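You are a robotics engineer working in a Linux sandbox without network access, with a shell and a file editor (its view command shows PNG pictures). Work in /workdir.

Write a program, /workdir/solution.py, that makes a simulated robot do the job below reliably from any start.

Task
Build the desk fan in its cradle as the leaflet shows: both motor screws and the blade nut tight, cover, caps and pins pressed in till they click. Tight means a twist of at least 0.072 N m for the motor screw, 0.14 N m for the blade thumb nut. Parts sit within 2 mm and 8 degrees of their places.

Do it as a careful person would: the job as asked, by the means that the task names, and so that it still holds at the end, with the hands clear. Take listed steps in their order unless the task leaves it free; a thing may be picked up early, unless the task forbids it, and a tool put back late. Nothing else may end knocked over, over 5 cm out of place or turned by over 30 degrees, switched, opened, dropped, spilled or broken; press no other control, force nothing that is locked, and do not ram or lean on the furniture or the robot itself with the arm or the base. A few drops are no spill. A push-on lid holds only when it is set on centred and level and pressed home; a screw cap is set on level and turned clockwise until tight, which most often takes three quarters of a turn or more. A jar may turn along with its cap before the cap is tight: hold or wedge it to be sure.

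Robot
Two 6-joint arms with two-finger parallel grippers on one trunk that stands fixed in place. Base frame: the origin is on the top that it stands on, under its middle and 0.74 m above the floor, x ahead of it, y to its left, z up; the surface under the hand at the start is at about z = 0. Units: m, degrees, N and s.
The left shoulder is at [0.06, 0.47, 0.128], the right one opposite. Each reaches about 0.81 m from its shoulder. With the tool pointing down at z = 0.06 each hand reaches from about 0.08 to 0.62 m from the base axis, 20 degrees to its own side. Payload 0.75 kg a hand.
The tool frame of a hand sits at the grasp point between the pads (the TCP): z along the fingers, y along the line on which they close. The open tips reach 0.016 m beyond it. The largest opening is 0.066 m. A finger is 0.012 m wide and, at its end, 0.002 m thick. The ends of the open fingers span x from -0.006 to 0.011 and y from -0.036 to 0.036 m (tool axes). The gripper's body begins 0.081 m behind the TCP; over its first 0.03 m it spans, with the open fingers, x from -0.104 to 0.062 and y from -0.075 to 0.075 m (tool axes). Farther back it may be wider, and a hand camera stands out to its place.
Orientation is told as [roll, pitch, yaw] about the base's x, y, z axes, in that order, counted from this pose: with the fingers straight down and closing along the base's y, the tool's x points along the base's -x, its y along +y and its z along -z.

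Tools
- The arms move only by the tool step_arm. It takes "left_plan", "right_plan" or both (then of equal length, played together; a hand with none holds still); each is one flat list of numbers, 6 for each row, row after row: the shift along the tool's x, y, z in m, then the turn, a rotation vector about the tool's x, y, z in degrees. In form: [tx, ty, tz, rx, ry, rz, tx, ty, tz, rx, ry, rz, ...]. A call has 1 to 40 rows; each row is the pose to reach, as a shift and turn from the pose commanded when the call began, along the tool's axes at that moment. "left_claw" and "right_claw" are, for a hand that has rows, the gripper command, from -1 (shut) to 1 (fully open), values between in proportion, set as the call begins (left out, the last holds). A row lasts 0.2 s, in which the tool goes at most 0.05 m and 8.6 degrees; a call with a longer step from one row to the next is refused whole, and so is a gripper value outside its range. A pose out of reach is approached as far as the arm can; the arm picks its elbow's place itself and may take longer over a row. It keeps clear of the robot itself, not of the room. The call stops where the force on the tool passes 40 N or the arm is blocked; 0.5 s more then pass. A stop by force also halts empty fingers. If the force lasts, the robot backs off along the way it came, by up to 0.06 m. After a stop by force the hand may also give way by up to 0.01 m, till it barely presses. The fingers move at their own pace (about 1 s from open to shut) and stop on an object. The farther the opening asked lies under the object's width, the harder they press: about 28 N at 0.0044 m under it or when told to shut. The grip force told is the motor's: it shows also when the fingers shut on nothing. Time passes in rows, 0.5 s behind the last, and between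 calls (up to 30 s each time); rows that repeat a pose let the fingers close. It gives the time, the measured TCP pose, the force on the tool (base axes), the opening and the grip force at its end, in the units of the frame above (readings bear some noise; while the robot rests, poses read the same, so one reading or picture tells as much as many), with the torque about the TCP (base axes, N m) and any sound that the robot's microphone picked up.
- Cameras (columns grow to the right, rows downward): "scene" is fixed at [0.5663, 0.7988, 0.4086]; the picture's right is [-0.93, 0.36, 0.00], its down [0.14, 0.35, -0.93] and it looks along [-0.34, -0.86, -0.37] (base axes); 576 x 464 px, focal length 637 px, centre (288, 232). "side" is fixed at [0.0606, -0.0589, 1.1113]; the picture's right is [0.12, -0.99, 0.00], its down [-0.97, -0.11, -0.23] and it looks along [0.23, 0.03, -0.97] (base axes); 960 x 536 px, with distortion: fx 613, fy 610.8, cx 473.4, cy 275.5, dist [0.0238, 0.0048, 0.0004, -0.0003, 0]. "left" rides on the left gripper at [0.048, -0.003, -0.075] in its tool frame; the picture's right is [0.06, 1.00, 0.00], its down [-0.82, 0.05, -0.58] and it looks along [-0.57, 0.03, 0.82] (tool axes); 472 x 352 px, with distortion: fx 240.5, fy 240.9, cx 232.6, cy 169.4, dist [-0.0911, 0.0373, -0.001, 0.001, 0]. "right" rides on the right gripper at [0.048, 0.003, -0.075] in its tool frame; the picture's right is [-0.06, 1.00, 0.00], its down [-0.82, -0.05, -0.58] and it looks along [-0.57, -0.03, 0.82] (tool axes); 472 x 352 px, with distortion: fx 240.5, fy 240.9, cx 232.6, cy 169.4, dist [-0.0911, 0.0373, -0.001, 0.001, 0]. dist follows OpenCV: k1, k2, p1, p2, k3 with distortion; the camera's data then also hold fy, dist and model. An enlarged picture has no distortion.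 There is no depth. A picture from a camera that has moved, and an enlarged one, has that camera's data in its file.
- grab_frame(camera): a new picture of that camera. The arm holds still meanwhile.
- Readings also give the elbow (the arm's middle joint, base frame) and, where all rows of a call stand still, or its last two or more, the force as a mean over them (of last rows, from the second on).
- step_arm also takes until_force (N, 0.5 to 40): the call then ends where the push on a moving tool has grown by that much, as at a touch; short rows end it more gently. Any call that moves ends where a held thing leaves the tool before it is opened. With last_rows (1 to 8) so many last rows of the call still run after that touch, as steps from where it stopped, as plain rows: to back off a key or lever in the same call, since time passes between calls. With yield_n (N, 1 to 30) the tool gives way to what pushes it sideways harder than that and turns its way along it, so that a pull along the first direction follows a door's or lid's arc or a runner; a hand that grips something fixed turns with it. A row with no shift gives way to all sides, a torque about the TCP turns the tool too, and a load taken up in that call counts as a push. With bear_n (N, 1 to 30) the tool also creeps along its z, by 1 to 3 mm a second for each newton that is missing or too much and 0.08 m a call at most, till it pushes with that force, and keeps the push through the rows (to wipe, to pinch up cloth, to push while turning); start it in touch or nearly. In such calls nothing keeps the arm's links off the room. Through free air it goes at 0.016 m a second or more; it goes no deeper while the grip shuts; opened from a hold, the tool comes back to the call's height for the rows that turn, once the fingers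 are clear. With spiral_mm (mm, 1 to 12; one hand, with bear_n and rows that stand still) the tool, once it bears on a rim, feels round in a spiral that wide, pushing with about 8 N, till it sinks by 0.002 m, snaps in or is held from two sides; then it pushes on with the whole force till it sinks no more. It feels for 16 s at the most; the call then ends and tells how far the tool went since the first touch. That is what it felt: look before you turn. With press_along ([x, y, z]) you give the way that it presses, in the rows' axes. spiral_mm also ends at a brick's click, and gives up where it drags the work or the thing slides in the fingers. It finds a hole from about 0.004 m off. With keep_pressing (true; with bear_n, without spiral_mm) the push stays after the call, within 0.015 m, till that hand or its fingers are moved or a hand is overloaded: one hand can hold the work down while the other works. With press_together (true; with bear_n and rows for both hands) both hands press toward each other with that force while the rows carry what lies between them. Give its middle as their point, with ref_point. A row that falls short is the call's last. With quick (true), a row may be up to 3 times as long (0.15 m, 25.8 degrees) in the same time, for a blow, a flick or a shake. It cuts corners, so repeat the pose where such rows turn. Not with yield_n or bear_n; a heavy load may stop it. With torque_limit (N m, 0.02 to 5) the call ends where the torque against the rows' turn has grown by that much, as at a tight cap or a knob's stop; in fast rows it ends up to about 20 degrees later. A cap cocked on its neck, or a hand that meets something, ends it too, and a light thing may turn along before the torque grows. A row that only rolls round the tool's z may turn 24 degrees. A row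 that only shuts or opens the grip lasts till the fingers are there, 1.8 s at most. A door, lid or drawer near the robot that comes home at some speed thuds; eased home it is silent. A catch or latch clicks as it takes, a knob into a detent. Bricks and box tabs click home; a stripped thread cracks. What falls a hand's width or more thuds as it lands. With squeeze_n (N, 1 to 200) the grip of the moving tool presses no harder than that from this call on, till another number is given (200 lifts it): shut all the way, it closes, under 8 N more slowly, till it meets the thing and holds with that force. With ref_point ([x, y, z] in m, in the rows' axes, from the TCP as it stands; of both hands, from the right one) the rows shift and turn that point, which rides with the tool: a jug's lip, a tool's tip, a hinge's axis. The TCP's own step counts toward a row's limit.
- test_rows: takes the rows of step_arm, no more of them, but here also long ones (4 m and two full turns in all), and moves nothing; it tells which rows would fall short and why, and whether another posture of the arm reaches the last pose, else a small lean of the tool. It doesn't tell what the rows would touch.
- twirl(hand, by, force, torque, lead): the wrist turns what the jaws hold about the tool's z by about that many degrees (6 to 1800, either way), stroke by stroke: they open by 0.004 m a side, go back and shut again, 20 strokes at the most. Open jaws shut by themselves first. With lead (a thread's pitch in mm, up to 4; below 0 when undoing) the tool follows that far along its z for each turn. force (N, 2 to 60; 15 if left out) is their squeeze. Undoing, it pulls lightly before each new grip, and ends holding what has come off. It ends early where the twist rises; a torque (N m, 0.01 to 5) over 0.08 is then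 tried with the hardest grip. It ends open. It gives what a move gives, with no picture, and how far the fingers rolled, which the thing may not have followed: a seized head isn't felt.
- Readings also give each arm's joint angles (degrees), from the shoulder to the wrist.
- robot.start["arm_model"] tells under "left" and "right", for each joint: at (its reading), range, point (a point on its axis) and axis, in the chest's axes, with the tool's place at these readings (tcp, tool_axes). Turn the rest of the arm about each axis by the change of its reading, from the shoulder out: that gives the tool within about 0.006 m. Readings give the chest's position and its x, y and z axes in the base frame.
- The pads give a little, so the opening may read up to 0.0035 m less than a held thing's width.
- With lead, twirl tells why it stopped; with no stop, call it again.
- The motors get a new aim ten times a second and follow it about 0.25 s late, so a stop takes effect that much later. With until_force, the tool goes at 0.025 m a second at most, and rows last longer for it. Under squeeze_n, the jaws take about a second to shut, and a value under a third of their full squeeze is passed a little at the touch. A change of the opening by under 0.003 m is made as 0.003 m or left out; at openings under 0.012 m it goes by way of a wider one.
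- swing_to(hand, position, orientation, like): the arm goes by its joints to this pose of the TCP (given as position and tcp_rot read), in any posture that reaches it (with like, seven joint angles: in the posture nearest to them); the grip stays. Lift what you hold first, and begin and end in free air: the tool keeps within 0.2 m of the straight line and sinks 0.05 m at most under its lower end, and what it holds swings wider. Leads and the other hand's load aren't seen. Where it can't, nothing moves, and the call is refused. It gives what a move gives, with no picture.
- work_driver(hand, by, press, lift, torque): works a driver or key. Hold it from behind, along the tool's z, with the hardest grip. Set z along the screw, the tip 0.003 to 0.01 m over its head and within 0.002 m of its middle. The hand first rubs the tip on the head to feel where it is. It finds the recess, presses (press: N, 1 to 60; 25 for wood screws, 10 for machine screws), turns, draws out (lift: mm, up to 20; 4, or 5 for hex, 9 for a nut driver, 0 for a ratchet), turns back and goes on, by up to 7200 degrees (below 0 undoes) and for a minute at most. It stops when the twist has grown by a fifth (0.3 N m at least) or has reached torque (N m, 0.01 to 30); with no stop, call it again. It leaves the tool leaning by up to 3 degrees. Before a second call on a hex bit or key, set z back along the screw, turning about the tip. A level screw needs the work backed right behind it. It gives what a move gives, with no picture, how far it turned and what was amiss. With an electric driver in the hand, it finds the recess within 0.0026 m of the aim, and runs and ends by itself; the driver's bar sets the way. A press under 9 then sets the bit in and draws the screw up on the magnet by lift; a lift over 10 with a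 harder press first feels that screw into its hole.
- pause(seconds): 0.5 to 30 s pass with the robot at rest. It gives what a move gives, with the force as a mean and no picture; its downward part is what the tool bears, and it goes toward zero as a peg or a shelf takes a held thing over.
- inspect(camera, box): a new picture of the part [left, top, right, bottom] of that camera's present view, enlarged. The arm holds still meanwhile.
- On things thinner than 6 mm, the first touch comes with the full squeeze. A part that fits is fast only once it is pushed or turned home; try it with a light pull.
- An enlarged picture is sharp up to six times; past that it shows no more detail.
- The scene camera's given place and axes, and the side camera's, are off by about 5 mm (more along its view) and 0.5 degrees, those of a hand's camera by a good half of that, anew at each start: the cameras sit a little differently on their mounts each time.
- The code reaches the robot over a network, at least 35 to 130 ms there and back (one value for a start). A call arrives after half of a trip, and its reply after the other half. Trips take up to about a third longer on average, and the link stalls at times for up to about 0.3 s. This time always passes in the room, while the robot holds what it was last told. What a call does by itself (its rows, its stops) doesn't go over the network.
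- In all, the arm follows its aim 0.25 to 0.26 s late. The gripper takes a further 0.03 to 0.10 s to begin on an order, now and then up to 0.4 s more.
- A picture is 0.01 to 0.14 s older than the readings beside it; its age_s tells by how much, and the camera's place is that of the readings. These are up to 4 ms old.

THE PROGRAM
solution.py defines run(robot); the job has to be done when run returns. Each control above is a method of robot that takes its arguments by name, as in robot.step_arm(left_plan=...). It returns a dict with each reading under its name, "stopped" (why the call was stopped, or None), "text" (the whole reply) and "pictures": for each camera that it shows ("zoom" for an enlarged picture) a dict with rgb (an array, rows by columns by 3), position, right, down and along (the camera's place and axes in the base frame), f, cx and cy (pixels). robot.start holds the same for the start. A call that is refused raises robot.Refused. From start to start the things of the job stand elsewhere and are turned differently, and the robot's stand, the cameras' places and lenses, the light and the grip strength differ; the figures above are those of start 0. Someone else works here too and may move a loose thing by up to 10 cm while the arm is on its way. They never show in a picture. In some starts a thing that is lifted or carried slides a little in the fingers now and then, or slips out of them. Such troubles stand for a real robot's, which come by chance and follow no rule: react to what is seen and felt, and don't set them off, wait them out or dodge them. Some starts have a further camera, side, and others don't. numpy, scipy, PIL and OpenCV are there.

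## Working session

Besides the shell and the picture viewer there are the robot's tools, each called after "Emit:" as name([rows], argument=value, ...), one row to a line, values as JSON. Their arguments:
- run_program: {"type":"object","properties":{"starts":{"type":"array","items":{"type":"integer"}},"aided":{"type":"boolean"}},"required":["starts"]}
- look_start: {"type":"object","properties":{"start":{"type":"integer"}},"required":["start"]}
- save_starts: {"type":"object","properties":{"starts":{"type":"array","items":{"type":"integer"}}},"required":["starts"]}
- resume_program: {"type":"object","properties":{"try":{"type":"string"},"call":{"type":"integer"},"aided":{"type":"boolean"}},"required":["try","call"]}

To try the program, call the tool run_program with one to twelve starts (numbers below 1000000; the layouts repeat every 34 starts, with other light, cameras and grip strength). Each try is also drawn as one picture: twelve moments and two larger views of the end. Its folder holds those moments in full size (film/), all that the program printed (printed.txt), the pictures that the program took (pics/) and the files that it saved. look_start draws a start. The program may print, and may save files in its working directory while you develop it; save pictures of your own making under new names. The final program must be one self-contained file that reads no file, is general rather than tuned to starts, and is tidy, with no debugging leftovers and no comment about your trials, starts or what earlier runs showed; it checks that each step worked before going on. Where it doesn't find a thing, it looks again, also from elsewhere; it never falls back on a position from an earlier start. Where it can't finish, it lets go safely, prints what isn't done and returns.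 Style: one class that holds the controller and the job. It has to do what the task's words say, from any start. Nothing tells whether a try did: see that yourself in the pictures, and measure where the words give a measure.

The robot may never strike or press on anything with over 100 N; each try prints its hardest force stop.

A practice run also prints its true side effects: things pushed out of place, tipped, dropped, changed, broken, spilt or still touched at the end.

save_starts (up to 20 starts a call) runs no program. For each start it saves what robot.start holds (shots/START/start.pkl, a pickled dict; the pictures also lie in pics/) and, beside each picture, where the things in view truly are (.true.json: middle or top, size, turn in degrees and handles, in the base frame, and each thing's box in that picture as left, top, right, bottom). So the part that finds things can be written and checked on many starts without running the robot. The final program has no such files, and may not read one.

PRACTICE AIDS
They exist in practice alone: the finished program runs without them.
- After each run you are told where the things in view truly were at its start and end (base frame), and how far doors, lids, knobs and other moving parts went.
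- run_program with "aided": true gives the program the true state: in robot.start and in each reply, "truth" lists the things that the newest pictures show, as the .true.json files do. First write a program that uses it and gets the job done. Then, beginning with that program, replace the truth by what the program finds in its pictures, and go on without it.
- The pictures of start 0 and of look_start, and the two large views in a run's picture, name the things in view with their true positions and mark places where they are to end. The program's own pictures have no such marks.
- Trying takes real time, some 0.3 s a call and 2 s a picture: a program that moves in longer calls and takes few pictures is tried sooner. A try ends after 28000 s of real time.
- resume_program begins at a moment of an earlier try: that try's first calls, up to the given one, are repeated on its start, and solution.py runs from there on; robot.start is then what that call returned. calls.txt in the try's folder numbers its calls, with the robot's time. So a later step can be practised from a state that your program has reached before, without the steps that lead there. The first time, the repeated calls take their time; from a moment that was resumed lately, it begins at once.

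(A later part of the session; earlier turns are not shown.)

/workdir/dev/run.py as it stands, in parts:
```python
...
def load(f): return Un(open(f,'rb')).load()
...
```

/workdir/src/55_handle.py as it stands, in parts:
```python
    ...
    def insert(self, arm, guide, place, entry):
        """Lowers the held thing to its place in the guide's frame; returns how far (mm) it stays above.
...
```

```bash
/workdir/dev/lg | grep -v settle | awk '/STOPPED/{if(n++>0)next}1'
```

```text
[371 572s 0r] locate housing 0 True share 0.95 n 599 moved [-0.37  0.2   0.04  0.04  0.14  0.09]
[376 578s 4r] STOPPED step_arm stopped in row 5 (right hand): the torque grew by the amount asked; the commanded pose is now the measured one
[377 578s 4r] 0.02 [ 0.01 -0.17 -0.98] 0.008 screw -42.0 -50.0 rolled 7.5 stopped in row 5 (right hand): -0.07
[389 594s 14r] 0.03 [-1.93 -0.92 -1.06] 0.0076 screw -50.0 -75.0 rolled 25.9 stopped in row 15 (right hand) -0.06
[401 607s 19r] 0.04 [ 0.6   0.35 -1.7 ] 0.008 screw -75.0 -83.0 rolled 8.1 stopped in row 6 (right hand): -0.11
[409 614s 22r] 0.05 [ 0.29 -0.1  -1.46] 0.0076 screw -83.0 -82.0 rolled 1.8 stopped in row 3 (right hand): -0.08
[419 625s 27r] 0.06 [-0.31  0.05 -0.97] 0.008 screw -82.0 -92.0 rolled 16.2 stopped in row 10 (right hand) -0.07
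[428 639s 36r] 0.07 [ 0.39  0.26 -0.93] 0.008 screw -92.0 -100.0 rolled 39.0 None 0.11
[434 652s 43r] 0.08 [ 0.47 -0.25 -1.43] 0.0072 screw -100.0 -100.0 rolled 39.0 None 0.12
[442 666s 50r] 0.09 [ 0.36 -0.3  -1.03] 0.008 screw -100.0 -108.0 rolled 39.2 None 0.08
[454 685s 58r] 0.1 [ 0.28 -0.08 -1.55] 0.0076 screw -108.0 -108.0 rolled 39.2 None 0.04
[460 698s 65r] 0.1 [-0.01 -0.51 -1.  ] 0.008 screw -107.0 -110.0 rolled 38.9 None 0.13
[467 711s 73r] 0.11 [-0.29 -0.44 -0.84] 0.0072 screw -110.0 -110.0 rolled 39.5 None 0.09
[473 724s 80r] 0.12 [ 0.26  0.23 -1.06] 0.008 screw -110.0 -118.0 rolled 39.1 None 0.08
[484 741s 88r] 0.13 [ 0.23 -0.2  -1.34] 0.008 screw -117.0 -119.0 rolled 39.1 None 0.18
[492 754s 96r] 0.14 [ 0.23  0.24 -1.22] 0.008 screw -119.0 -119.0 rolled 39.6 None 0.11
[504 772s 105r] 0.16 [ 0.31 -0.76 -0.87] 0.008 screw -119.0 -122.0 rolled 39.1 None 0.11
[513 786s 112r] 0.2 [-0.06  0.27 -1.01] 0.008 screw -122.0 -121.0 rolled 39.7 None 0.08
```

```bash
cd /workdir
cat > solution.py <<'E'
def run(robot):
    r=robot.step_arm(left_plan=[0]*6,right_plan=[0]*6,left_claw=-1,right_claw=-1)
    r=robot.pause(seconds=1)
    open('/workdir/data/grip.txt','a').write(f"{__import__('os').getcwd()[-8:]} {r['left_finger_force']} {r['right_finger_force']}\n")
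E
python3 - <<'E'
import sys,json,glob; sys.path.insert(0,'/workdir/dev')
for f in sorted(glob.glob('/workdir/shots/*/pics/*.true.json'))[:400]:
    for t in json.load(open(f))['things']:
        if 'driver' in t['name'] and '/5/' in f or 'driver' in t['name'] and '/0/' in f: print(f[-24:],t)
E
```

```text
(no output)
```

Emit:
run_program(starts=[0,5,39,73,107,141])

```text
start 0: the program ran to its end; ended at 3 s after 2 calls; force stops 0; side effects: none; picture: runs/026_start0/film.png
truly, at the start (base frame, m): desk fan housing middle [0.263, 0.192, 0.024], turned 101.0 degrees; eared motor middle [0.438, 0.16, 0.023], turned -11.0 degrees; fan rotor middle [0.535, -0.416, 0.005], turned 44.0 degrees; battery pack middle [0.534, 0.258, 0.009], turned 134.0 degrees; speed board middle [0.357, -0.207, 0.014], turned 14.0 degrees; front guard middle [0.134, -0.222, 0.014], turned 123.0 degrees; motor screw middle [0.45, 0.055, 0.03], turned 0.0 degrees; motor screw middle [0.45, 0.015, 0.03], turned 0.0 degrees; push pin middle [0.408, -0.069, 0.005], turned 146.0 degrees; push pin middle [0.311, -0.096, 0.013], turned -54.0 degrees; push pin middle [0.332, -0.003, 0.013], turned 149.0 degrees; push pin middle [0.439, -0.101, 0.011], turned -13.0 degrees; blade thumb nut middle [0.415, 0.104, 0.007], turned -22.0 degrees; battery cover middle [0.307, -0.406, 0.01], turned 6.0 degrees; speed wheel cap middle [0.199, -0.36, 0.007], turned 158.0 degrees; hub cap middle [0.194, -0.486, 0.005], turned 43.0 degrees
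truly, at the end (base frame, m): desk fan housing middle [0.263, 0.192, 0.024], turned 101.0 degrees; eared motor middle [0.438, 0.16, 0.023], turned -11.0 degrees; fan rotor middle [0.535, -0.416, 0.005], turned 44.0 degrees; battery pack middle [0.534, 0.258, 0.009], turned 134.0 degrees; speed board middle [0.357, -0.207, 0.014], turned 14.0 degrees; front guard middle [0.134, -0.222, 0.014], turned 123.0 degrees; motor screw middle [0.45, 0.055, 0.03], turned 0.0 degrees; motor screw middle [0.45, 0.015, 0.03], turned 0.0 degrees; push pin middle [0.408, -0.069, 0.005], turned 146.0 degrees; push pin middle [0.311, -0.096, 0.013], turned -54.0 degrees; push pin middle [0.332, -0.003, 0.013], turned 149.0 degrees; push pin middle [0.439, -0.101, 0.011], turned -13.0 degrees; blade thumb nut middle [0.415, 0.104, 0.007], turned -22.0 degrees; battery cover middle [0.307, -0.406, 0.01], turned 6.0 degrees; speed wheel cap middle [0.199, -0.36, 0.007], turned 158.0 degrees; hub cap middle [0.194, -0.486, 0.005], turned 43.0 degrees

start 5: the program ran to its end; ended at 3 s after 2 calls; force stops 0; side effects: none; picture: runs/026_start5/film.png
truly, at the start (base frame, m): desk fan housing middle [0.185, 0.204, 0.024], turned 61.0 degrees; eared motor middle [0.203, -0.015, 0.023], turned 95.0 degrees; fan rotor middle [0.533, -0.358, 0.005], turned 110.0 degrees; battery pack middle [0.549, 0.274, 0.009], turned 50.0 degrees; speed board middle [0.397, -0.226, 0.014], turned -54.0 degrees; front guard middle [0.136, -0.197, 0.014], turned -141.0 degrees; motor screw middle [0.45, 0.055, 0.03], turned 0.0 degrees; motor screw middle [0.45, 0.015, 0.03], turned 0.0 degrees; push pin middle [0.272, -0.04, 0.013], turned -72.0 degrees; push pin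 middle [0.318, -0.262, 0.005], turned -94.0 degrees; push pin middle [0.453, -0.278, 0.005], turned 177.0 degrees; push pin middle [0.327, -0.295, 0.005], turned -84.0 degrees; blade thumb nut middle [0.446, 0.133, 0.007], turned 83.0 degrees; battery cover middle [0.208, -0.532, 0.01], turned -120.0 degrees; speed wheel cap middle [0.359, -0.491, 0.007], turned -148.0 degrees; hub cap middle [0.348, -0.405, 0.005], turned -113.0 degrees
truly, at the end (base frame, m): desk fan housing middle [0.185, 0.204, 0.024], turned 61.0 degrees; eared motor middle [0.203, -0.015, 0.023], turned 95.0 degrees; fan rotor middle [0.533, -0.358, 0.005], turned 110.0 degrees; battery pack middle [0.549, 0.274, 0.009], turned 50.0 degrees; speed board middle [0.397, -0.226, 0.014], turned -54.0 degrees; front guard middle [0.136, -0.197, 0.014], turned -141.0 degrees; motor screw middle [0.45, 0.055, 0.03], turned 0.0 degrees; motor screw middle [0.45, 0.015, 0.03], turned 0.0 degrees; push pin middle [0.272, -0.04, 0.013], turned -72.0 degrees; push pin middle [0.318, -0.262, 0.005], turned -94.0 degrees; push pin middle [0.453, -0.278, 0.005], turned 177.0 degrees; push pin middle [0.327, -0.295, 0.005], turned -84.0 degrees; blade thumb nut middle [0.446, 0.133, 0.007], turned 83.0 degrees; battery cover middle [0.208, -0.532, 0.01], turned -120.0 degrees; speed wheel cap middle [0.359, -0.491, 0.007], turned -148.0 degrees; hub cap middle [0.348, -0.405, 0.005], turned -113.0 degrees

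start 39: the program ran to its end; ended at 3 s after 2 calls; force stops 0; side effects: none; picture: runs/026_start39/film.png
truly, at the start (base frame, m): desk fan housing middle [0.185, 0.204, 0.024], turned 61.0 degrees; eared motor middle [0.203, -0.015, 0.023], turned 95.0 degrees; fan rotor middle [0.533, -0.358, 0.005], turned 110.0 degrees; battery pack middle [0.549, 0.274, 0.009], turned 50.0 degrees; speed board middle [0.397, -0.226, 0.014], turned -54.0 degrees; front guard middle [0.136, -0.197, 0.014], turned -141.0 degrees; motor screw middle [0.45, 0.055, 0.03], turned 0.0 degrees; push pin middle [0.272, -0.04, 0.013], turned -72.0 degrees; push pin middle [0.318, -0.262, 0.005], turned -94.0 degrees; push pin middle [0.453, -0.278, 0.005], turned 177.0 degrees; push pin middle [0.327, -0.295, 0.005], turned -84.0 degrees; blade thumb nut middle [0.446, 0.133, 0.007], turned 83.0 degrees; battery cover middle [0.208, -0.532, 0.01], turned -120.0 degrees; speed wheel cap middle [0.359, -0.491, 0.007], turned -148.0 degrees; hub cap middle [0.348, -0.405, 0.005], turned -113.0 degrees; electric cross screwdriver middle [0.312, 0.379, 0.159], turned 0.0 degrees
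truly, at the end (base frame, m): desk fan housing middle [0.185, 0.204, 0.024], turned 61.0 degrees; eared motor middle [0.203, -0.015, 0.023], turned 95.0 degrees; fan rotor middle [0.533, -0.358, 0.005], turned 110.0 degrees; battery pack middle [0.549, 0.274, 0.009], turned 50.0 degrees; speed board middle [0.397, -0.226, 0.014], turned -54.0 degrees; front guard middle [0.136, -0.197, 0.014], turned -141.0 degrees; motor screw middle [0.45, 0.055, 0.03], turned 0.0 degrees; motor screw middle [0.45, 0.015, 0.03], turned 0.0 degrees; push pin middle [0.272, -0.04, 0.013], turned -72.0 degrees; push pin middle [0.318, -0.262, 0.005], turned -94.0 degrees; push pin middle [0.453, -0.278, 0.005], turned 177.0 degrees; push pin middle [0.327, -0.295, 0.005], turned -84.0 degrees; blade thumb nut middle [0.446, 0.133, 0.007], turned 83.0 degrees; battery cover middle [0.208, -0.532, 0.01], turned -120.0 degrees; speed wheel cap middle [0.359, -0.491, 0.007], turned -148.0 degrees; hub cap middle [0.348, -0.405, 0.005], turned -113.0 degrees

start 73: the program ran to its end; ended at 3 s after 2 calls; force stops 0; side effects: none; picture: runs/026_start73/film.png
truly, at the start (base frame, m): desk fan housing middle [0.185, 0.204, 0.024], turned 61.0 degrees; eared motor middle [0.203, -0.015, 0.023], turned 95.0 degrees; fan rotor middle [0.533, -0.358, 0.005], turned 110.0 degrees; battery pack middle [0.549, 0.274, 0.009], turned 50.0 degrees; speed board middle [0.397, -0.226, 0.014], turned -54.0 degrees; front guard middle [0.136, -0.197, 0.014], turned -141.0 degrees; motor screw middle [0.45, 0.055, 0.03], turned 0.0 degrees; motor screw middle [0.45, 0.015, 0.03], turned 0.0 degrees; push pin middle [0.272, -0.04, 0.013], turned -72.0 degrees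; push pin middle [0.318, -0.262, 0.005], turned -94.0 degrees; push pin middle [0.453, -0.278, 0.005], turned 177.0 degrees; push pin middle [0.327, -0.295, 0.005], turned -84.0 degrees; blade thumb nut middle [0.446, 0.133, 0.007], turned 83.0 degrees; battery cover middle [0.208, -0.532, 0.01], turned -120.0 degrees; speed wheel cap middle [0.359, -0.491, 0.007], turned -148.0 degrees; hub cap middle [0.348, -0.405, 0.005], turned -113.0 degrees
truly, at the end (base frame, m): desk fan housing middle [0.185, 0.204, 0.024], turned 61.0 degrees; eared motor middle [0.203, -0.015, 0.023], turned 95.0 degrees; fan rotor middle [0.533, -0.358, 0.005], turned 110.0 degrees; battery pack middle [0.549, 0.274, 0.009], turned 50.0 degrees; speed board middle [0.397, -0.226, 0.014], turned -54.0 degrees; front guard middle [0.136, -0.197, 0.014], turned -141.0 degrees; motor screw middle [0.45, 0.055, 0.03], turned 0.0 degrees; motor screw middle [0.45, 0.015, 0.03], turned 0.0 degrees; push pin middle [0.272, -0.04, 0.013], turned -72.0 degrees; push pin middle [0.318, -0.262, 0.005], turned -94.0 degrees; push pin middle [0.453, -0.278, 0.005], turned 177.0 degrees; push pin middle [0.327, -0.295, 0.005], turned -84.0 degrees; blade thumb nut middle [0.446, 0.133, 0.007], turned 83.0 degrees; battery cover middle [0.208, -0.532, 0.01], turned -120.0 degrees; speed wheel cap middle [0.359, -0.491, 0.007], turned -148.0 degrees; hub cap middle [0.348, -0.405, 0.005], turned -113.0 degrees

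start 107: the program ran to its end; ended at 3 s after 2 calls; force stops 0; side effects: none; picture: runs/026_start107/film.png
truly, at the start (base frame, m): desk fan housing middle [0.185, 0.204, 0.024], turned 61.0 degrees; eared motor middle [0.203, -0.015, 0.023], turned 95.0 degrees; fan rotor middle [0.533, -0.358, 0.005], turned 110.0 degrees; battery pack middle [0.549, 0.274, 0.009], turned 50.0 degrees; speed board middle [0.397, -0.226, 0.014], turned -54.0 degrees; front guard middle [0.136, -0.197, 0.014], turned -141.0 degrees; motor screw middle [0.45, 0.055, 0.03], turned 0.0 degrees; push pin middle [0.272, -0.04, 0.013], turned -72.0 degrees; push pin middle [0.318, -0.262, 0.005], turned -94.0 degrees; push pin middle [0.453, -0.278, 0.005], turned 177.0 degrees; push pin middle [0.327, -0.295, 0.005], turned -84.0 degrees; blade thumb nut middle [0.446, 0.133, 0.007], turned 83.0 degrees; battery cover middle [0.208, -0.532, 0.01], turned -120.0 degrees; speed wheel cap middle [0.359, -0.491, 0.007], turned -148.0 degrees; hub cap middle [0.348, -0.405, 0.005], turned -113.0 degrees; electric cross screwdriver middle [0.312, 0.379, 0.159], turned 0.0 degrees
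truly, at the end (base frame, m): desk fan housing middle [0.185, 0.204, 0.024], turned 61.0 degrees; eared motor middle [0.203, -0.015, 0.023], turned 95.0 degrees; fan rotor middle [0.533, -0.358, 0.005], turned 110.0 degrees; battery pack middle [0.549, 0.274, 0.009], turned 50.0 degrees; speed board middle [0.397, -0.226, 0.014], turned -54.0 degrees; front guard middle [0.136, -0.197, 0.014], turned -141.0 degrees; motor screw middle [0.45, 0.055, 0.03], turned 0.0 degrees; motor screw middle [0.45, 0.015, 0.03], turned 0.0 degrees; push pin middle [0.272, -0.04, 0.013], turned -72.0 degrees; push pin middle [0.318, -0.262, 0.005], turned -94.0 degrees; push pin middle [0.453, -0.278, 0.005], turned 177.0 degrees; push pin middle [0.327, -0.295, 0.005], turned -84.0 degrees; blade thumb nut middle [0.446, 0.133, 0.007], turned 83.0 degrees; battery cover middle [0.208, -0.532, 0.01], turned -120.0 degrees; speed wheel cap middle [0.359, -0.491, 0.007], turned -148.0 degrees; hub cap middle [0.348, -0.405, 0.005], turned -113.0 degrees

start 141: the program ran to its end; ended at 3 s after 2 calls; force stops 0; side effects: none; picture: runs/026_start141/film.png
truly, at the start (base frame, m): desk fan housing middle [0.185, 0.204, 0.024], turned 61.0 degrees; eared motor middle [0.203, -0.015, 0.023], turned 95.0 degrees; fan rotor middle [0.533, -0.358, 0.005], turned 110.0 degrees; battery pack middle [0.549, 0.274, 0.009], turned 50.0 degrees; speed board middle [0.397, -0.226, 0.014], turned -54.0 degrees; front guard middle [0.136, -0.197, 0.014], turned -141.0 degrees; motor screw middle [0.45, 0.055, 0.03], turned 0.0 degrees; motor screw middle [0.45, 0.015, 0.03], turned 0.0 degrees; push pin middle [0.272, -0.04, 0.013], turned -72.0 degrees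; push pin middle [0.318, -0.262, 0.005], turned -94.0 degrees; push pin middle [0.327, -0.295, 0.005], turned -84.0 degrees; blade thumb nut middle [0.446, 0.133, 0.007], turned 83.0 degrees; battery cover middle [0.208, -0.532, 0.01], turned -120.0 degrees; speed wheel cap middle [0.359, -0.491, 0.007], turned -148.0 degrees; hub cap middle [0.348, -0.405, 0.005], turned -113.0 degrees; electric cross screwdriver middle [0.312, 0.379, 0.159], turned 0.0 degrees
truly, at the end (base frame, m): desk fan housing middle [0.185, 0.204, 0.024], turned 61.0 degrees; eared motor middle [0.203, -0.015, 0.023], turned 95.0 degrees; fan rotor middle [0.533, -0.358, 0.005], turned 110.0 degrees; battery pack middle [0.549, 0.274, 0.009], turned 50.0 degrees; speed board middle [0.397, -0.226, 0.014], turned -54.0 degrees; front guard middle [0.136, -0.197, 0.014], turned -141.0 degrees; motor screw middle [0.45, 0.055, 0.03], turned 0.0 degrees; motor screw middle [0.45, 0.015, 0.03], turned 0.0 degrees; push pin middle [0.272, -0.04, 0.013], turned -72.0 degrees; push pin middle [0.318, -0.262, 0.005], turned -94.0 degrees; push pin middle [0.453, -0.278, 0.005], turned 177.0 degrees; push pin middle [0.327, -0.295, 0.005], turned -84.0 degrees; blade thumb nut middle [0.446, 0.133, 0.007], turned 83.0 degrees; battery cover middle [0.208, -0.532, 0.01], turned -120.0 degrees; speed wheel cap middle [0.359, -0.491, 0.007], turned -148.0 degrees; hub cap middle [0.348, -0.405, 0.005], turned -113.0 degrees
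```

```bash
cat /workdir/data/grip.txt
```

```text
6_start5 23.8 24.9
_start73 25.6 24.9
start107 16.8 16.6
_start39 25.7 25.4
start141 25.7 25.2
6_start0 19.4 21.4
```

View /workdir/data/drv.png

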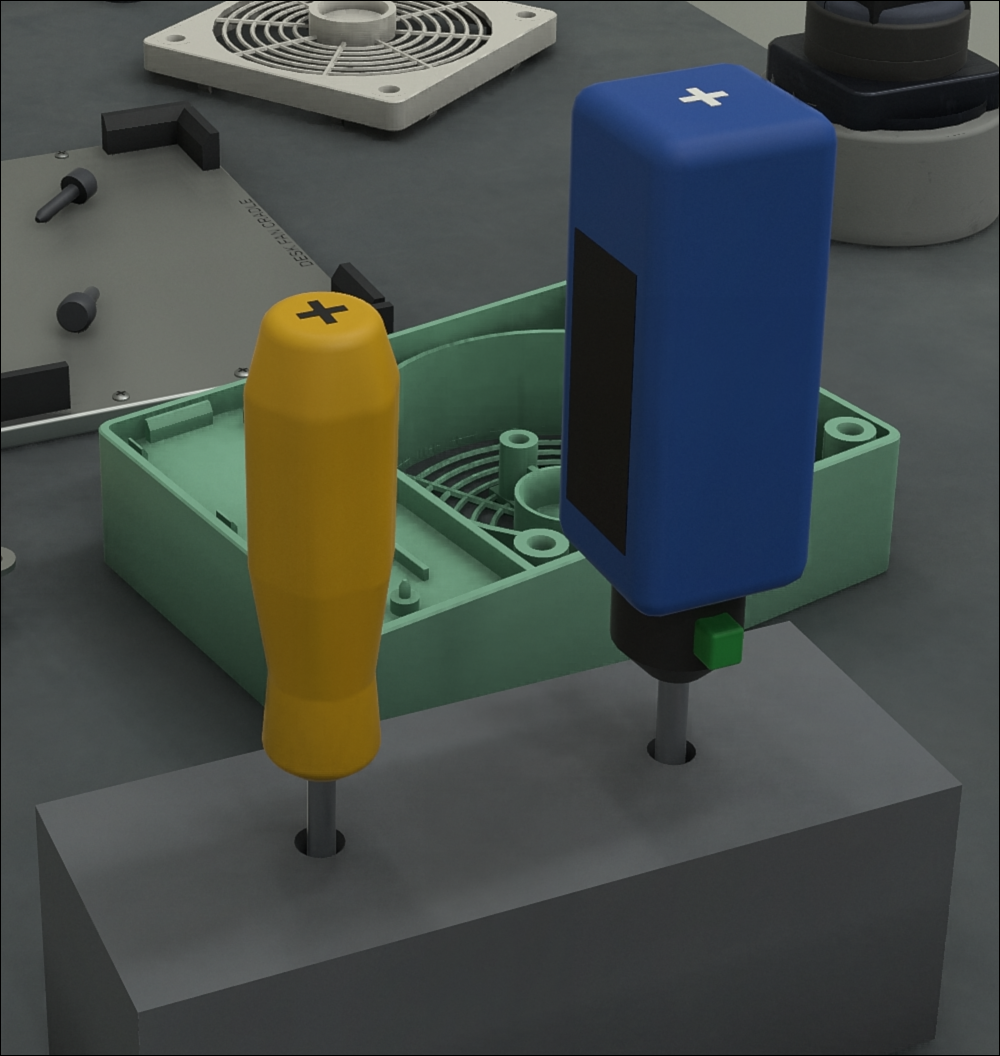

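```bash
cd /workdir; ls; wc -l src/*.py dev/*.py
```

```text
ck
data
dev
exp
pics
runs
shots
solution.py
src
start0
v
  136 src/00_head.py
   68 src/10_models.py
  130 src/12_parts.py
   47 src/15_tables.py
  253 src/20_robot.py
  175 src/30_vision.py
  108 src/40_look.py
   41 src/42_survey.py
   93 src/50_things.py
  124 src/55_handle.py
   16 src/60_job.py
   69 dev/lib.py
   31 dev/meas.py
   13 dev/mont.py
   60 dev/off.py
   89 dev/ol.py
   20 dev/plot.py
  106 dev/run.py
    8 dev/see.py
   10 dev/truths.py
 1597 total
```

```bash
cd /workdir; cat src/00_head.py src/10_models.py src/12_parts.py src/15_tables.py
```

```text
"""Builds the desk fan in its cradle, in the order of the leaflet.

The arms' readings are too rough for the fits, so every grasp and every
insertion is steered by the hand cameras: edge models of the parts are fitted
to enlarged pictures, which gives the pose of the target and of the held part
relative to the fingers.

Poses are 4 x 4 matrices in metres. Part drawings are in millimetres.
"""
import itertools
from types import SimpleNamespace

import cv2
import numpy as np
from scipy.spatial.transform import Rotation

MM, DEG = 1e-3, np.pi / 180
UNITS = np.array([MM, MM, MM, DEG, DEG, DEG])
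DOWN = np.diag([-1.0, 1.0, -1.0, 1.0])


# ---------------------------------------------------------------- geometry

def shift(x=0.0, y=0.0, z=0.0):
    pose = np.eye(4)
    pose[:3, 3] = x, y, z
    return pose


def turn(x=0.0, y=0.0, z=0.0):
    """The turn by a rotation vector in degrees."""
    return motion(np.radians([0, 0, 0, x, y, z]))


def motion(step):
    """The pose of a shift (m) and a rotation vector (rad)."""
    pose = shift(*step[:3])
    pose[:3, :3] = cv2.Rodrigues(np.array(step[3:], float))[0]
    return pose


def step_of(pose):
    return np.r_[pose[:3, 3], Rotation.from_matrix(pose[:3, :3]).as_rotvec()]


def inverse(pose):
    back = np.eye(4)
    back[:3, :3] = pose[:3, :3].T
    back[:3, 3] = -pose[:3, :3].T @ pose[:3, 3]
    return back


def apply(pose, points):
    return np.asarray(points) @ pose[:3, :3].T + pose[:3, 3]


def norm(vectors):
    return np.linalg.norm(vectors, axis=-1)


def unit(vectors):
    return vectors / np.maximum(norm(vectors), 1e-12)[..., None]


def heading(pose):
    return np.degrees(np.arctan2(pose[1, 0], pose[0, 0]))


def tilt(pose):
    return np.degrees(np.arccos(np.clip(pose[2, 2], -1, 1)))


def lying(x, y, yaw=0.0, z=0.0):
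    return shift(x, y, z) @ turn(z=yaw)


def belly_down(pose):
    """The pose spun about its z till its x points as far up as it can."""
    return pose @ turn(z=np.degrees(np.arctan2(pose[2, 1], pose[2, 0])))


def raised(pose, height):
    return shift(z=height) @ pose


def blend(start, end, share):
    return start @ motion(step_of(inverse(start) @ end) * share)


def hinge(axis, angles):
    poses = np.tile(np.eye(4), np.shape(angles) + (1, 1))
    a, b = (axis + 1) % 3, (axis + 2) % 3
    poses[..., a, a] = poses[..., b, b] = np.cos(angles)
    poses[..., b, a], poses[..., a, b] = np.sin(angles), -np.sin(angles)
    return poses


# -------------------------------------------------------------------- arms
# Joint angles are in radians and count the same way round for both arms.

AXES, CRANK = (2, 1, 1, 0, 1, 0), 0.05955
LINKS = (shift(), shift(), shift(CRANK, 0, 0.3) @ turn(y=-90), shift(0.3), shift(), shift())
FLANGE = shift(0.1997) @ turn(y=90)
LOWEST = np.radians([-150, -60, 20, -150, 14, -166])
HIGHEST = np.radians([150, 66, 165, 150, 120, 166])


def chain(base, angles):
    """The frames of the six joints and of the tool, for one or many postures."""
    frames, frame = [], base
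    for link, axis, angle in zip(LINKS, AXES, np.moveaxis(np.asarray(angles), -1, 0)):
        frame = frame @ link @ hinge(axis, angle)
        frames.append(frame)
    return np.stack(frames + [frame @ FLANGE], -3)


def jacobian(frames, point):
    axes = frames[np.arange(6), :3, AXES]
    return np.r_[np.cross(axes, point - frames[:6, :3, 3]).T, axes.T]


def posture(base, pose):
    """The joint angles that reach the tool pose, or None."""
    wrist = inverse(base) @ pose @ inverse(FLANGE)
    (x, y, z), upper = wrist[:3, 3], np.hypot(CRANK, 0.3)
    cosine = (x * x + y * y + z * z - upper ** 2 - 0.09) / (0.6 * upper)
    if abs(cosine) > 1:
        return None
    bend, crank, waist = np.arccos(cosine), np.arctan2(CRANK, 0.3), np.arctan2(y, x)
    lift = np.arctan2(np.hypot(x, y), z) - np.arctan2(0.3 * np.sin(bend), upper + 0.3 * cosine)
    rest = hinge(1, np.pi / 2 - lift - bend) @ hinge(2, -waist) @ wrist
    angles = np.array([waist, lift - crank, bend + crank, np.arctan2(rest[1, 0], -rest[2, 0]),
                       np.arccos(np.clip(rest[0, 0], -1, 1)), np.arctan2(rest[0, 1], rest[0, 2])])
    return angles if (angles > LOWEST).all() and (angles < HIGHEST).all() else None


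# ------------------------------------------------------------ part drawings
# A tint is the mix of red, green and blue in which a face stands out from
# what lies beyond its edge.

LIGHT, DARK = (0.3, 0.4, 0.3), (-0.3, -0.4, -0.3)
GREEN, ORANGE, TEAL = (-1, 1, 0), (0.7, -0.35, -0.35), (-1, 0.5, 0.5)
BRASS, ROSY, BLUE = (0.7, 0.3, -1), (1, 0, 0), (-0.7, -0.3, 1)
ANY = (0, 0, 0)


def disc(r, x=0.0, y=0.0):
    a = np.linspace(0, 2 * np.pi, 72, endpoint=False)
    return np.c_[x + r * np.cos(a), y + r * np.sin(a)]


def oblong(x0, x1, y0, y1, r=0.0):
    x0, x1, y0, y1 = min(x0, x1), max(x0, x1), min(y0, y1), max(y0, y1)
    arcs = np.split(disc(r), 4)
    corners = [(x1 - r, y1 - r), (x0 + r, y1 - r), (x0 + r, y0 + r), (x1 - r, y0 + r)]
    return np.vstack([np.vstack([arcs[i], arcs[(i + 1) % 4][:1]]) + c for i, c in enumerate(corners)])


def drawing(step, faces=(), tubes=(), lines=()):
    """An edge model with a relief map that tells what the part hides.

    faces: (height, tint, outline, holes...), seen from above; no tint, no edges.
    tubes: (start, end, start radius, end radius, tint), seen by their outlines.
    lines: (tint, points...), with the face on their left.
    """
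    lines = list(lines)
    for z, tint, outline, *holes in faces:
        if tint is not None:
            lines += [rim(tint, z, loop) for loop in [outline] + [hole[::-1] for hole in holes]]
    points, tangents, tints = [np.zeros((0, 3))], [np.zeros((0, 3))], []
    for tint, *path in lines:
        path = np.array(path, float)
        run = np.r_[0, np.cumsum(norm(np.diff(path, axis=0)))]
        count = max(int(round(run[-1] / step)), 2)
        at = (np.arange(count) + 0.5) * run[-1] / count
        piece = np.searchsorted(run, at) - 1
        along = unit(path[piece + 1] - path[piece])
        points.append(path[piece] + along * (at - run[piece])[:, None])
        tangents.append(along)
        tints += [tint] * count
    relief = np.full((800, 800), -np.inf, np.float32)
    for z, _, *loops in sorted(faces, key=lambda face: face[0]):
        mask = np.zeros(relief.shape, np.uint8)
        cv2.fillPoly(mask, [np.round((loop * 2 + 400) * 16).astype(np.int32) for loop in loops], 1, shift=4)
        relief[cv2.erode(mask, np.ones((3, 3), np.uint8)) > 0] = z * MM
    tubes = [(np.array(a) * MM, np.array(b) * MM, ra * MM, rb * MM, tint) for a, b, ra, rb, tint in tubes]
    points = np.vstack(points) * MM
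    return SimpleNamespace(points=points, tangents=np.vstack(tangents), tints=np.array(tints, float).reshape(-1, 3),
                           tubes=tubes, relief=relief, step=step * MM, top=max(float(relief.max()), 0.0),
                           middle=np.array([0, 0, (points[:, 2].min() + points[:, 2].max()) / 2]))


def post(r, z0, z1, tint, x=0.0, y=0.0):
    return (x, y, z0), (x, y, z1), r, r, tint


def rim(tint, z, loop):
    return (tint, *np.c_[np.vstack([loop, loop[:1]]), np.full(len(loop) + 1, z)])


def round_about(points, count):
    """Copies of the points, turned evenly about z."""
    points = np.array(points, float)
    return [points @ turn(z=360 * i / count)[:points.shape[1], :points.shape[1]].T for i in range(count)]


CORNERS = list(itertools.product((1, -1), repeat=2))


def cradle_drawing():
    faces, tubes, lines = [(8, LIGHT, oblong(-79.5, 79.5, -111.5, 111.5)), (5.8, LIGHT, oblong(116.9, 149.2, -118, 118))], [], []
    for a, b in CORNERS:
        bracket = np.array([(77.65, 68.4), (77.65, 106.8), (40.4, 106.8), (40.4, 99.95), (70.8, 99.95), (70.8, 68.4)]) * (a, b)
        faces += [(8, DARK, bracket[::a * b]), (17, None, bracket)]
        lines.append((DARK, *np.c_[bracket[:3], [24.2] * 3][::a * b]))
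    for y in range(-100, 101, 40):
        faces += [(30, None, disc(6.8, 133.05, y)), (5.8, DARK, disc(6.8, 133.05, y))]
        tubes.append(post(6.8, 5.8, 30, DARK, 133.05, y))
    return drawing(2.5, faces, tubes, lines)


def housing_drawing():
    shell = oblong(-70, 70, -99, 99, 6)
    faces = [(46, LIGHT, shell, oblong(-66.8, 66.8, -37.8, 95.7, 1), oblong(-66.8, 66.8, -95.7, -41, 1)),
             (0.9, GREEN, shell), (39, None, oblong(-69, 69, -98, -39)),
             (38.2, LIGHT, disc(66.6, 0, 29), disc(64.15, 0, 29)), (15.1, LIGHT, disc(17.3, 0, 29), disc(15, 0, 29))]
    faces += [(46, LIGHT, disc(7.5, 58 * a, 29 + 58 * b), disc(3.5, 58 * a, 29 + 58 * b)) for a, b in CORNERS]
    faces += [(22.2, LIGHT, disc(6.1, x, 29), disc(2.8, x, 29)) for x in (26, -26)]
    return drawing(1.5, faces)


def motor_drawing():
    ear = disc(7.2, 26)[np.r_[-22:23]]
    faces = [(24.3, ANY, disc(13.2)), (24.3, None, disc(14)), (27.1, BRASS, disc(5.9)), (46, None, disc(3)), (0, DARK, disc(14))]
    lines = []
    for s in (1, -1):
        faces.append((21.4, None, s * np.vstack([(10, -9.1), (20, -7.1), ear, (20, 7.1), (10, 9.1)]), disc(3.3, 26 * s)))
        lines += [(LIGHT, *np.c_[s * ear, [21.4] * len(ear)]), rim(LIGHT, 21.4, disc(3.3, 26 * s)[::-1]),
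                  (LIGHT, (12 * s, -9.1 * s, 21.4), (20 * s, -7.1 * s, 21.4)),
                  (LIGHT, (20 * s, 7.1 * s, 21.4), (12 * s, 9.1 * s, 21.4))]
    return drawing(1, faces, [post(3, 29, 44, ANY)], lines)


def screw_drawing():
    return drawing(0.5, (), [post(4.5, 12.9, 16, ANY), post(2.5, 1, 12.9, ANY)],
                   [rim(ANY, 17, disc(3.7)), rim(ANY, 16, disc(4.5)), rim(ANY, 12.9, disc(4.5))])


def rotor_drawing():
    blade = [(27, -17, 1.6), (49.2, -22.2, 1.6), (59.2, -14.7, 1.6), (59.9, 11.9, 10), (51.2, 16.9, 10), (13, 0.6, 10)]
    lines = [(LIGHT, *edge) for edge in round_about(blade, 5) + round_about(np.c_[disc(13)[1:11], [10] * 10], 5)]
    faces = [(6, None, face) for face in round_about([(13, -4), (56, 0), (59.9, 11.9), (51.2, 16.9), (13, 0.6)], 5)]
    return drawing(1.5, faces + [(10, None, disc(13))], (), lines + [rim(LIGHT, 10, disc(3)[::-1])])


def nut_drawing():
    a = np.linspace(0, 2 * np.pi, 120, endpoint=False)
    lobes = (12.4 + 0.58 * np.cos(10 * a))[:, None] * np.c_[np.cos(a), np.sin(a)]
    return drawing(1, [(14, ORANGE, lobes), (2.5, ORANGE, lobes)], [post(12.8, 2.5, 14, ORANGE)])


def battery_drawing():
    return drawing(1.5, [(18, ROSY, oblong(-20.1, 20.1, -8.2, 8.2)), (17.5, None, oblong(-32.5, 32.5, -9.2, 9.2))],
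                   [((-30, y, 9), (30, y, 9), 9.2, 9.2, TEAL) for y in (9.2, -9.2)])


def board_drawing():
    faces = [(1.6, GREEN, oblong(-22, 22, -17, 17), disc(1.9, 16), disc(1.9, -16)), (11, (1, -0.5, 0.5), disc(8.2)), (28, None, disc(2.9))]
    return drawing(1, faces, [post(2.9, 12, 25, BRASS)], [rim(BRASS, 28, disc(1.6))])


def cover_drawing():
    shell = oblong(-70, 70, -28.5, 28.5, 6)
    return drawing(1.5, [(19, LIGHT, shell, disc(4.2, 38, -1.6)), (6, LIGHT, shell)])


def wheel_drawing():
    return drawing(1, [(13, ANY, disc(12.7)), (0, DARK, disc(13.9))], [post(13.9, 0, 12, DARK)])


def guard_drawing():
    shell = oblong(-70, 70, -70, 70, 6)
    return drawing(1.5, [(19, LIGHT, shell, disc(64.1), *[disc(4.4, 58.2 * a, 58.2 * b) for a, b in CORNERS]),
                         (6, LIGHT, shell), (19, None, disc(65)), (28.2, LIGHT, disc(20.1), disc(16.5))])


def pin_drawing():
    tubes = [post(6.45, 23.5, 30.5, DARK), post(2.7, 2.6, 23.5, DARK), ((0, 0, 0), (0, 0, 2.6), 1.4, 2.7, DARK)]
    return drawing(0.8, (), tubes, [rim(ANY, 32, disc(5.4)), rim(ANY, 23.5, disc(6.45)), rim(ANY, 0, disc(1.4))])


def hub_drawing():
    pale = (0, 0.3, 0.7)
    return drawing(1.2, [(9.2, ORANGE, disc(19.1)), (5.8, ORANGE, disc(19.1))], (),
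                   [rim(pale, 11, disc(11.4)), rim(pale, 11, disc(10.6)[::-1])])


def part(name, model, blocks, fold, hold, width, spare=16, closings=None):
    """A kind of part, with its origin in the middle of its underside.

    blocks: the room it takes, as in BENCH. fold: how often it repeats in a full turn (0: round).
    hold: where the fingers' ends go; width: how wide it is there; spare: how much wider they open.
    closings: the turns about z of the line on which they close, from y.
    """
    balls = [np.c_[model.points, np.full(len(model.points), MM)][::max(len(model.points) // 70, 1)]]
    balls += [np.linspace((*a, ra), (*b, rb), 4) for a, b, ra, rb, _ in model.tubes]
    balls = np.vstack(balls)
    return SimpleNamespace(name=name, model=model, blocks=np.array(blocks, float), balls=balls, fold=fold,
                           radius=(norm(balls[:, :2]) + balls[:, 3]).max(),
                           hold=np.array(hold) * MM, width=width * MM, spare=spare * MM,
                           closings=np.arange(0, 360, 15) if closings is None else closings)


def round_block(r, top):
    return 0, 0, 0, r, r, r, top


CRADLE = cradle_drawing()
ACROSS = (0, 180)
HOUSING = part("housing", housing_drawing(), [(0, 0, 0, 70, 99, 6, 46)], 1, (0, 29, 6.5), 34.6,
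               closings=(0, 180, 20, 160, 200, 340, 40, 140, 220, 320))
MOTOR = part("motor", motor_drawing(), [round_block(14, 27), (0, 0, 0, 33.2, 7.2, 7, 21.4), round_block(3, 46)], 2,
             (0, 0, 14.5), 28, closings=(0, 180, 12, 168, 192, 348))
SCREW = part("motor screw", screw_drawing(), [round_block(4.5, 17)], 0, (0, 0, 12.5), 9, 10)
ROTOR = part("rotor", rotor_drawing(), [round_block(61, 10)], 5, (0, 0, 6), 26, 8, np.arange(-79, 280, 36))
NUT = part("blade nut", nut_drawing(), [round_block(13, 14)], 10, (0, 0, 4), 25.5, closings=np.arange(0, 360, 18))
BATTERY = part("battery", battery_drawing(), [(0, 0, 0, 33, 18.5, 6, 18)], 2, (0, 0, 5.5), 37, closings=ACROSS)
BOARD = part("speed board", board_drawing(), [(0, 0, 0, 22, 17, 0, 3), round_block(8.2, 11), round_block(3, 28)], 2,
             (0, 0, 4.5), 16.4, 12)
COVER = part("battery cover", cover_drawing(), [(0, 0, 0, 70, 28.5, 6, 19)], 1, (0, 0, 9), 57, 9, ACROSS)
WHEEL = part("speed wheel cap", wheel_drawing(), [round_block(14, 13)], 0, (0, 0, 4), 27.6)
GUARD = part("front guard", guard_drawing(), [(0, 0, 0, 70, 70, 6, 19), round_block(20, 28)], 4, (0, 0, 21.5), 40)
PIN = part("push pin", pin_drawing(), [round_block(6.5, 32)], 0, (0, 0, 27), 12.9, 10)
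HUB = part("hub cap", hub_drawing(), [round_block(19.1, 11)], 0, (0, 0, 4), 38.2)

# A finger as a wedge of half spaces (x, y from the pad outward, z | limit), a little oversize.
FINGER_WEDGE = np.array([[1, 0, 0.39, 0.0158], [-1, 0, 0.39, 0.0100], [0, -1, -0.09, -0.0002],
                         [0, 1, 0.42, 0.0100], [0, 1, 0, 0.028], [1, 0, 0, 0.032], [0, 0, 1, 0.0172],
                         [0, 0, -1, 0.09]])
# The robot as balls (frame, x, y, z, radius in mm); a finger's y counts from its pad.
BODY = np.array([(1, 0, 0, z, 55) for z in (110, 180, 250, 300)] + [(2, 0, 0, 0, 55)]
                + [(2, x, 0, 0, 40) for x in range(60, 301, 48)] + [(6, 0, 0, z, 42) for z in (-160, -120)]
                + [(6, x, y, -86, 20) for x in (-8, 8) for y in range(-60, 61, 24)]
                + [(6, 51, 0, -74, 19), (6, 35, 0, -100, 22), (6, -55, 0, -135, 32)]
                + [(6, x, y, z, 22) for x, z in ((-98, -113), (-76, -116), (-92, -138)) for y in (-10, 10)], float)
FINGER = np.array([(x * (3.5 + 0.3 * back) + 3, 1 + 0.21 * back, 14.5 - back, 1.8 + 0.21 * back)
                   for back in (0, 4, 9, 15, 23, 33, 46, 62) for x in (-1, 0, 1)])
# How far (degrees) friction lets each joint trail its aim.
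PLAY = np.radians([0.1, 0.65, 0.3, 0.13, 0.15, 0.13])
STIFFNESS = np.array([80, 265, 227, 10, 37, 10])
FINGER_ENDS = np.array([3, 0, 16]) * MM
PARKED = np.radians([-50, -18, 112, 0, 80, 0])
# How far (mm, degrees) an arm's stand, its joint zeros and its camera may be off.
DOUBT = np.r_[np.array([60, 60, 2, 0.5, 0.5, 1.2]) * UNITS, np.radians([0.01, 0.4, 0.4, 3, 2.5, 2.5]),
              np.array([3, 3, 3.5, 0.25, 0.25, 0.25]) * UNITS]

# The bench round the cradle as blocks: x, y, yaw, half length, half width, corner radius, top (mm).
BENCH = {
    "back wall": [(925, 0, 0, 500, 1500, 0, 2000)],
    "side wall": [(0, -1097, 0, 1500, 500, 0, 2000)],
    "leaflet": [(400, -5, 0, 192 - 32 * i, 225, 0, 54 * (i + 1)) for i in range(5)],
    "spares": [(360, 450, 0, 62, 150, 0, 55)],
    "stand": [(45, 427, 0, 105, 42, 0, 72), (78, 425, 0, 18, 18, 18, 205)],
    "plate": [(0, 0, 0, 79.5, 111.5, 0, 8)],
    "brackets": [(x * a, y * b, 0, dx, dy, 0, 24.2) for a in (1, -1) for b in (1, -1)
                 for x, y, dx, dy in ((74.2, 87.6, 3.5, 19.2), (59, 103.4, 18.6, 3.5))],
    "rack": [(133, 0, 0, 16, 118, 0, 6)] + [(133, y, 0, 7, 7, 7, 38 if y > 50 else 32) for y in range(-100, 101, 40)],
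}
BENCH_TOP = SimpleNamespace(part=None, pose=shift())
SPOTS = [(x, y) for i, y in enumerate((0.4, 0.23, 0.07, -0.1, -0.26, -0.4, -0.53))
         for x in (-0.23, -0.07, 0.11, 0.28)[::(-1) ** i]
         if not (x > 0.2 and abs(y) < 0.15 or x < 0 and y > 0.3 or x < -0.2 and y < -0.3)] + [(-0.18, -0.52)]


class Trouble(Exception):
    """A step didn't work out."""


class Moved(Trouble):
    """A part doesn't lie where the plan took it to be."""
```

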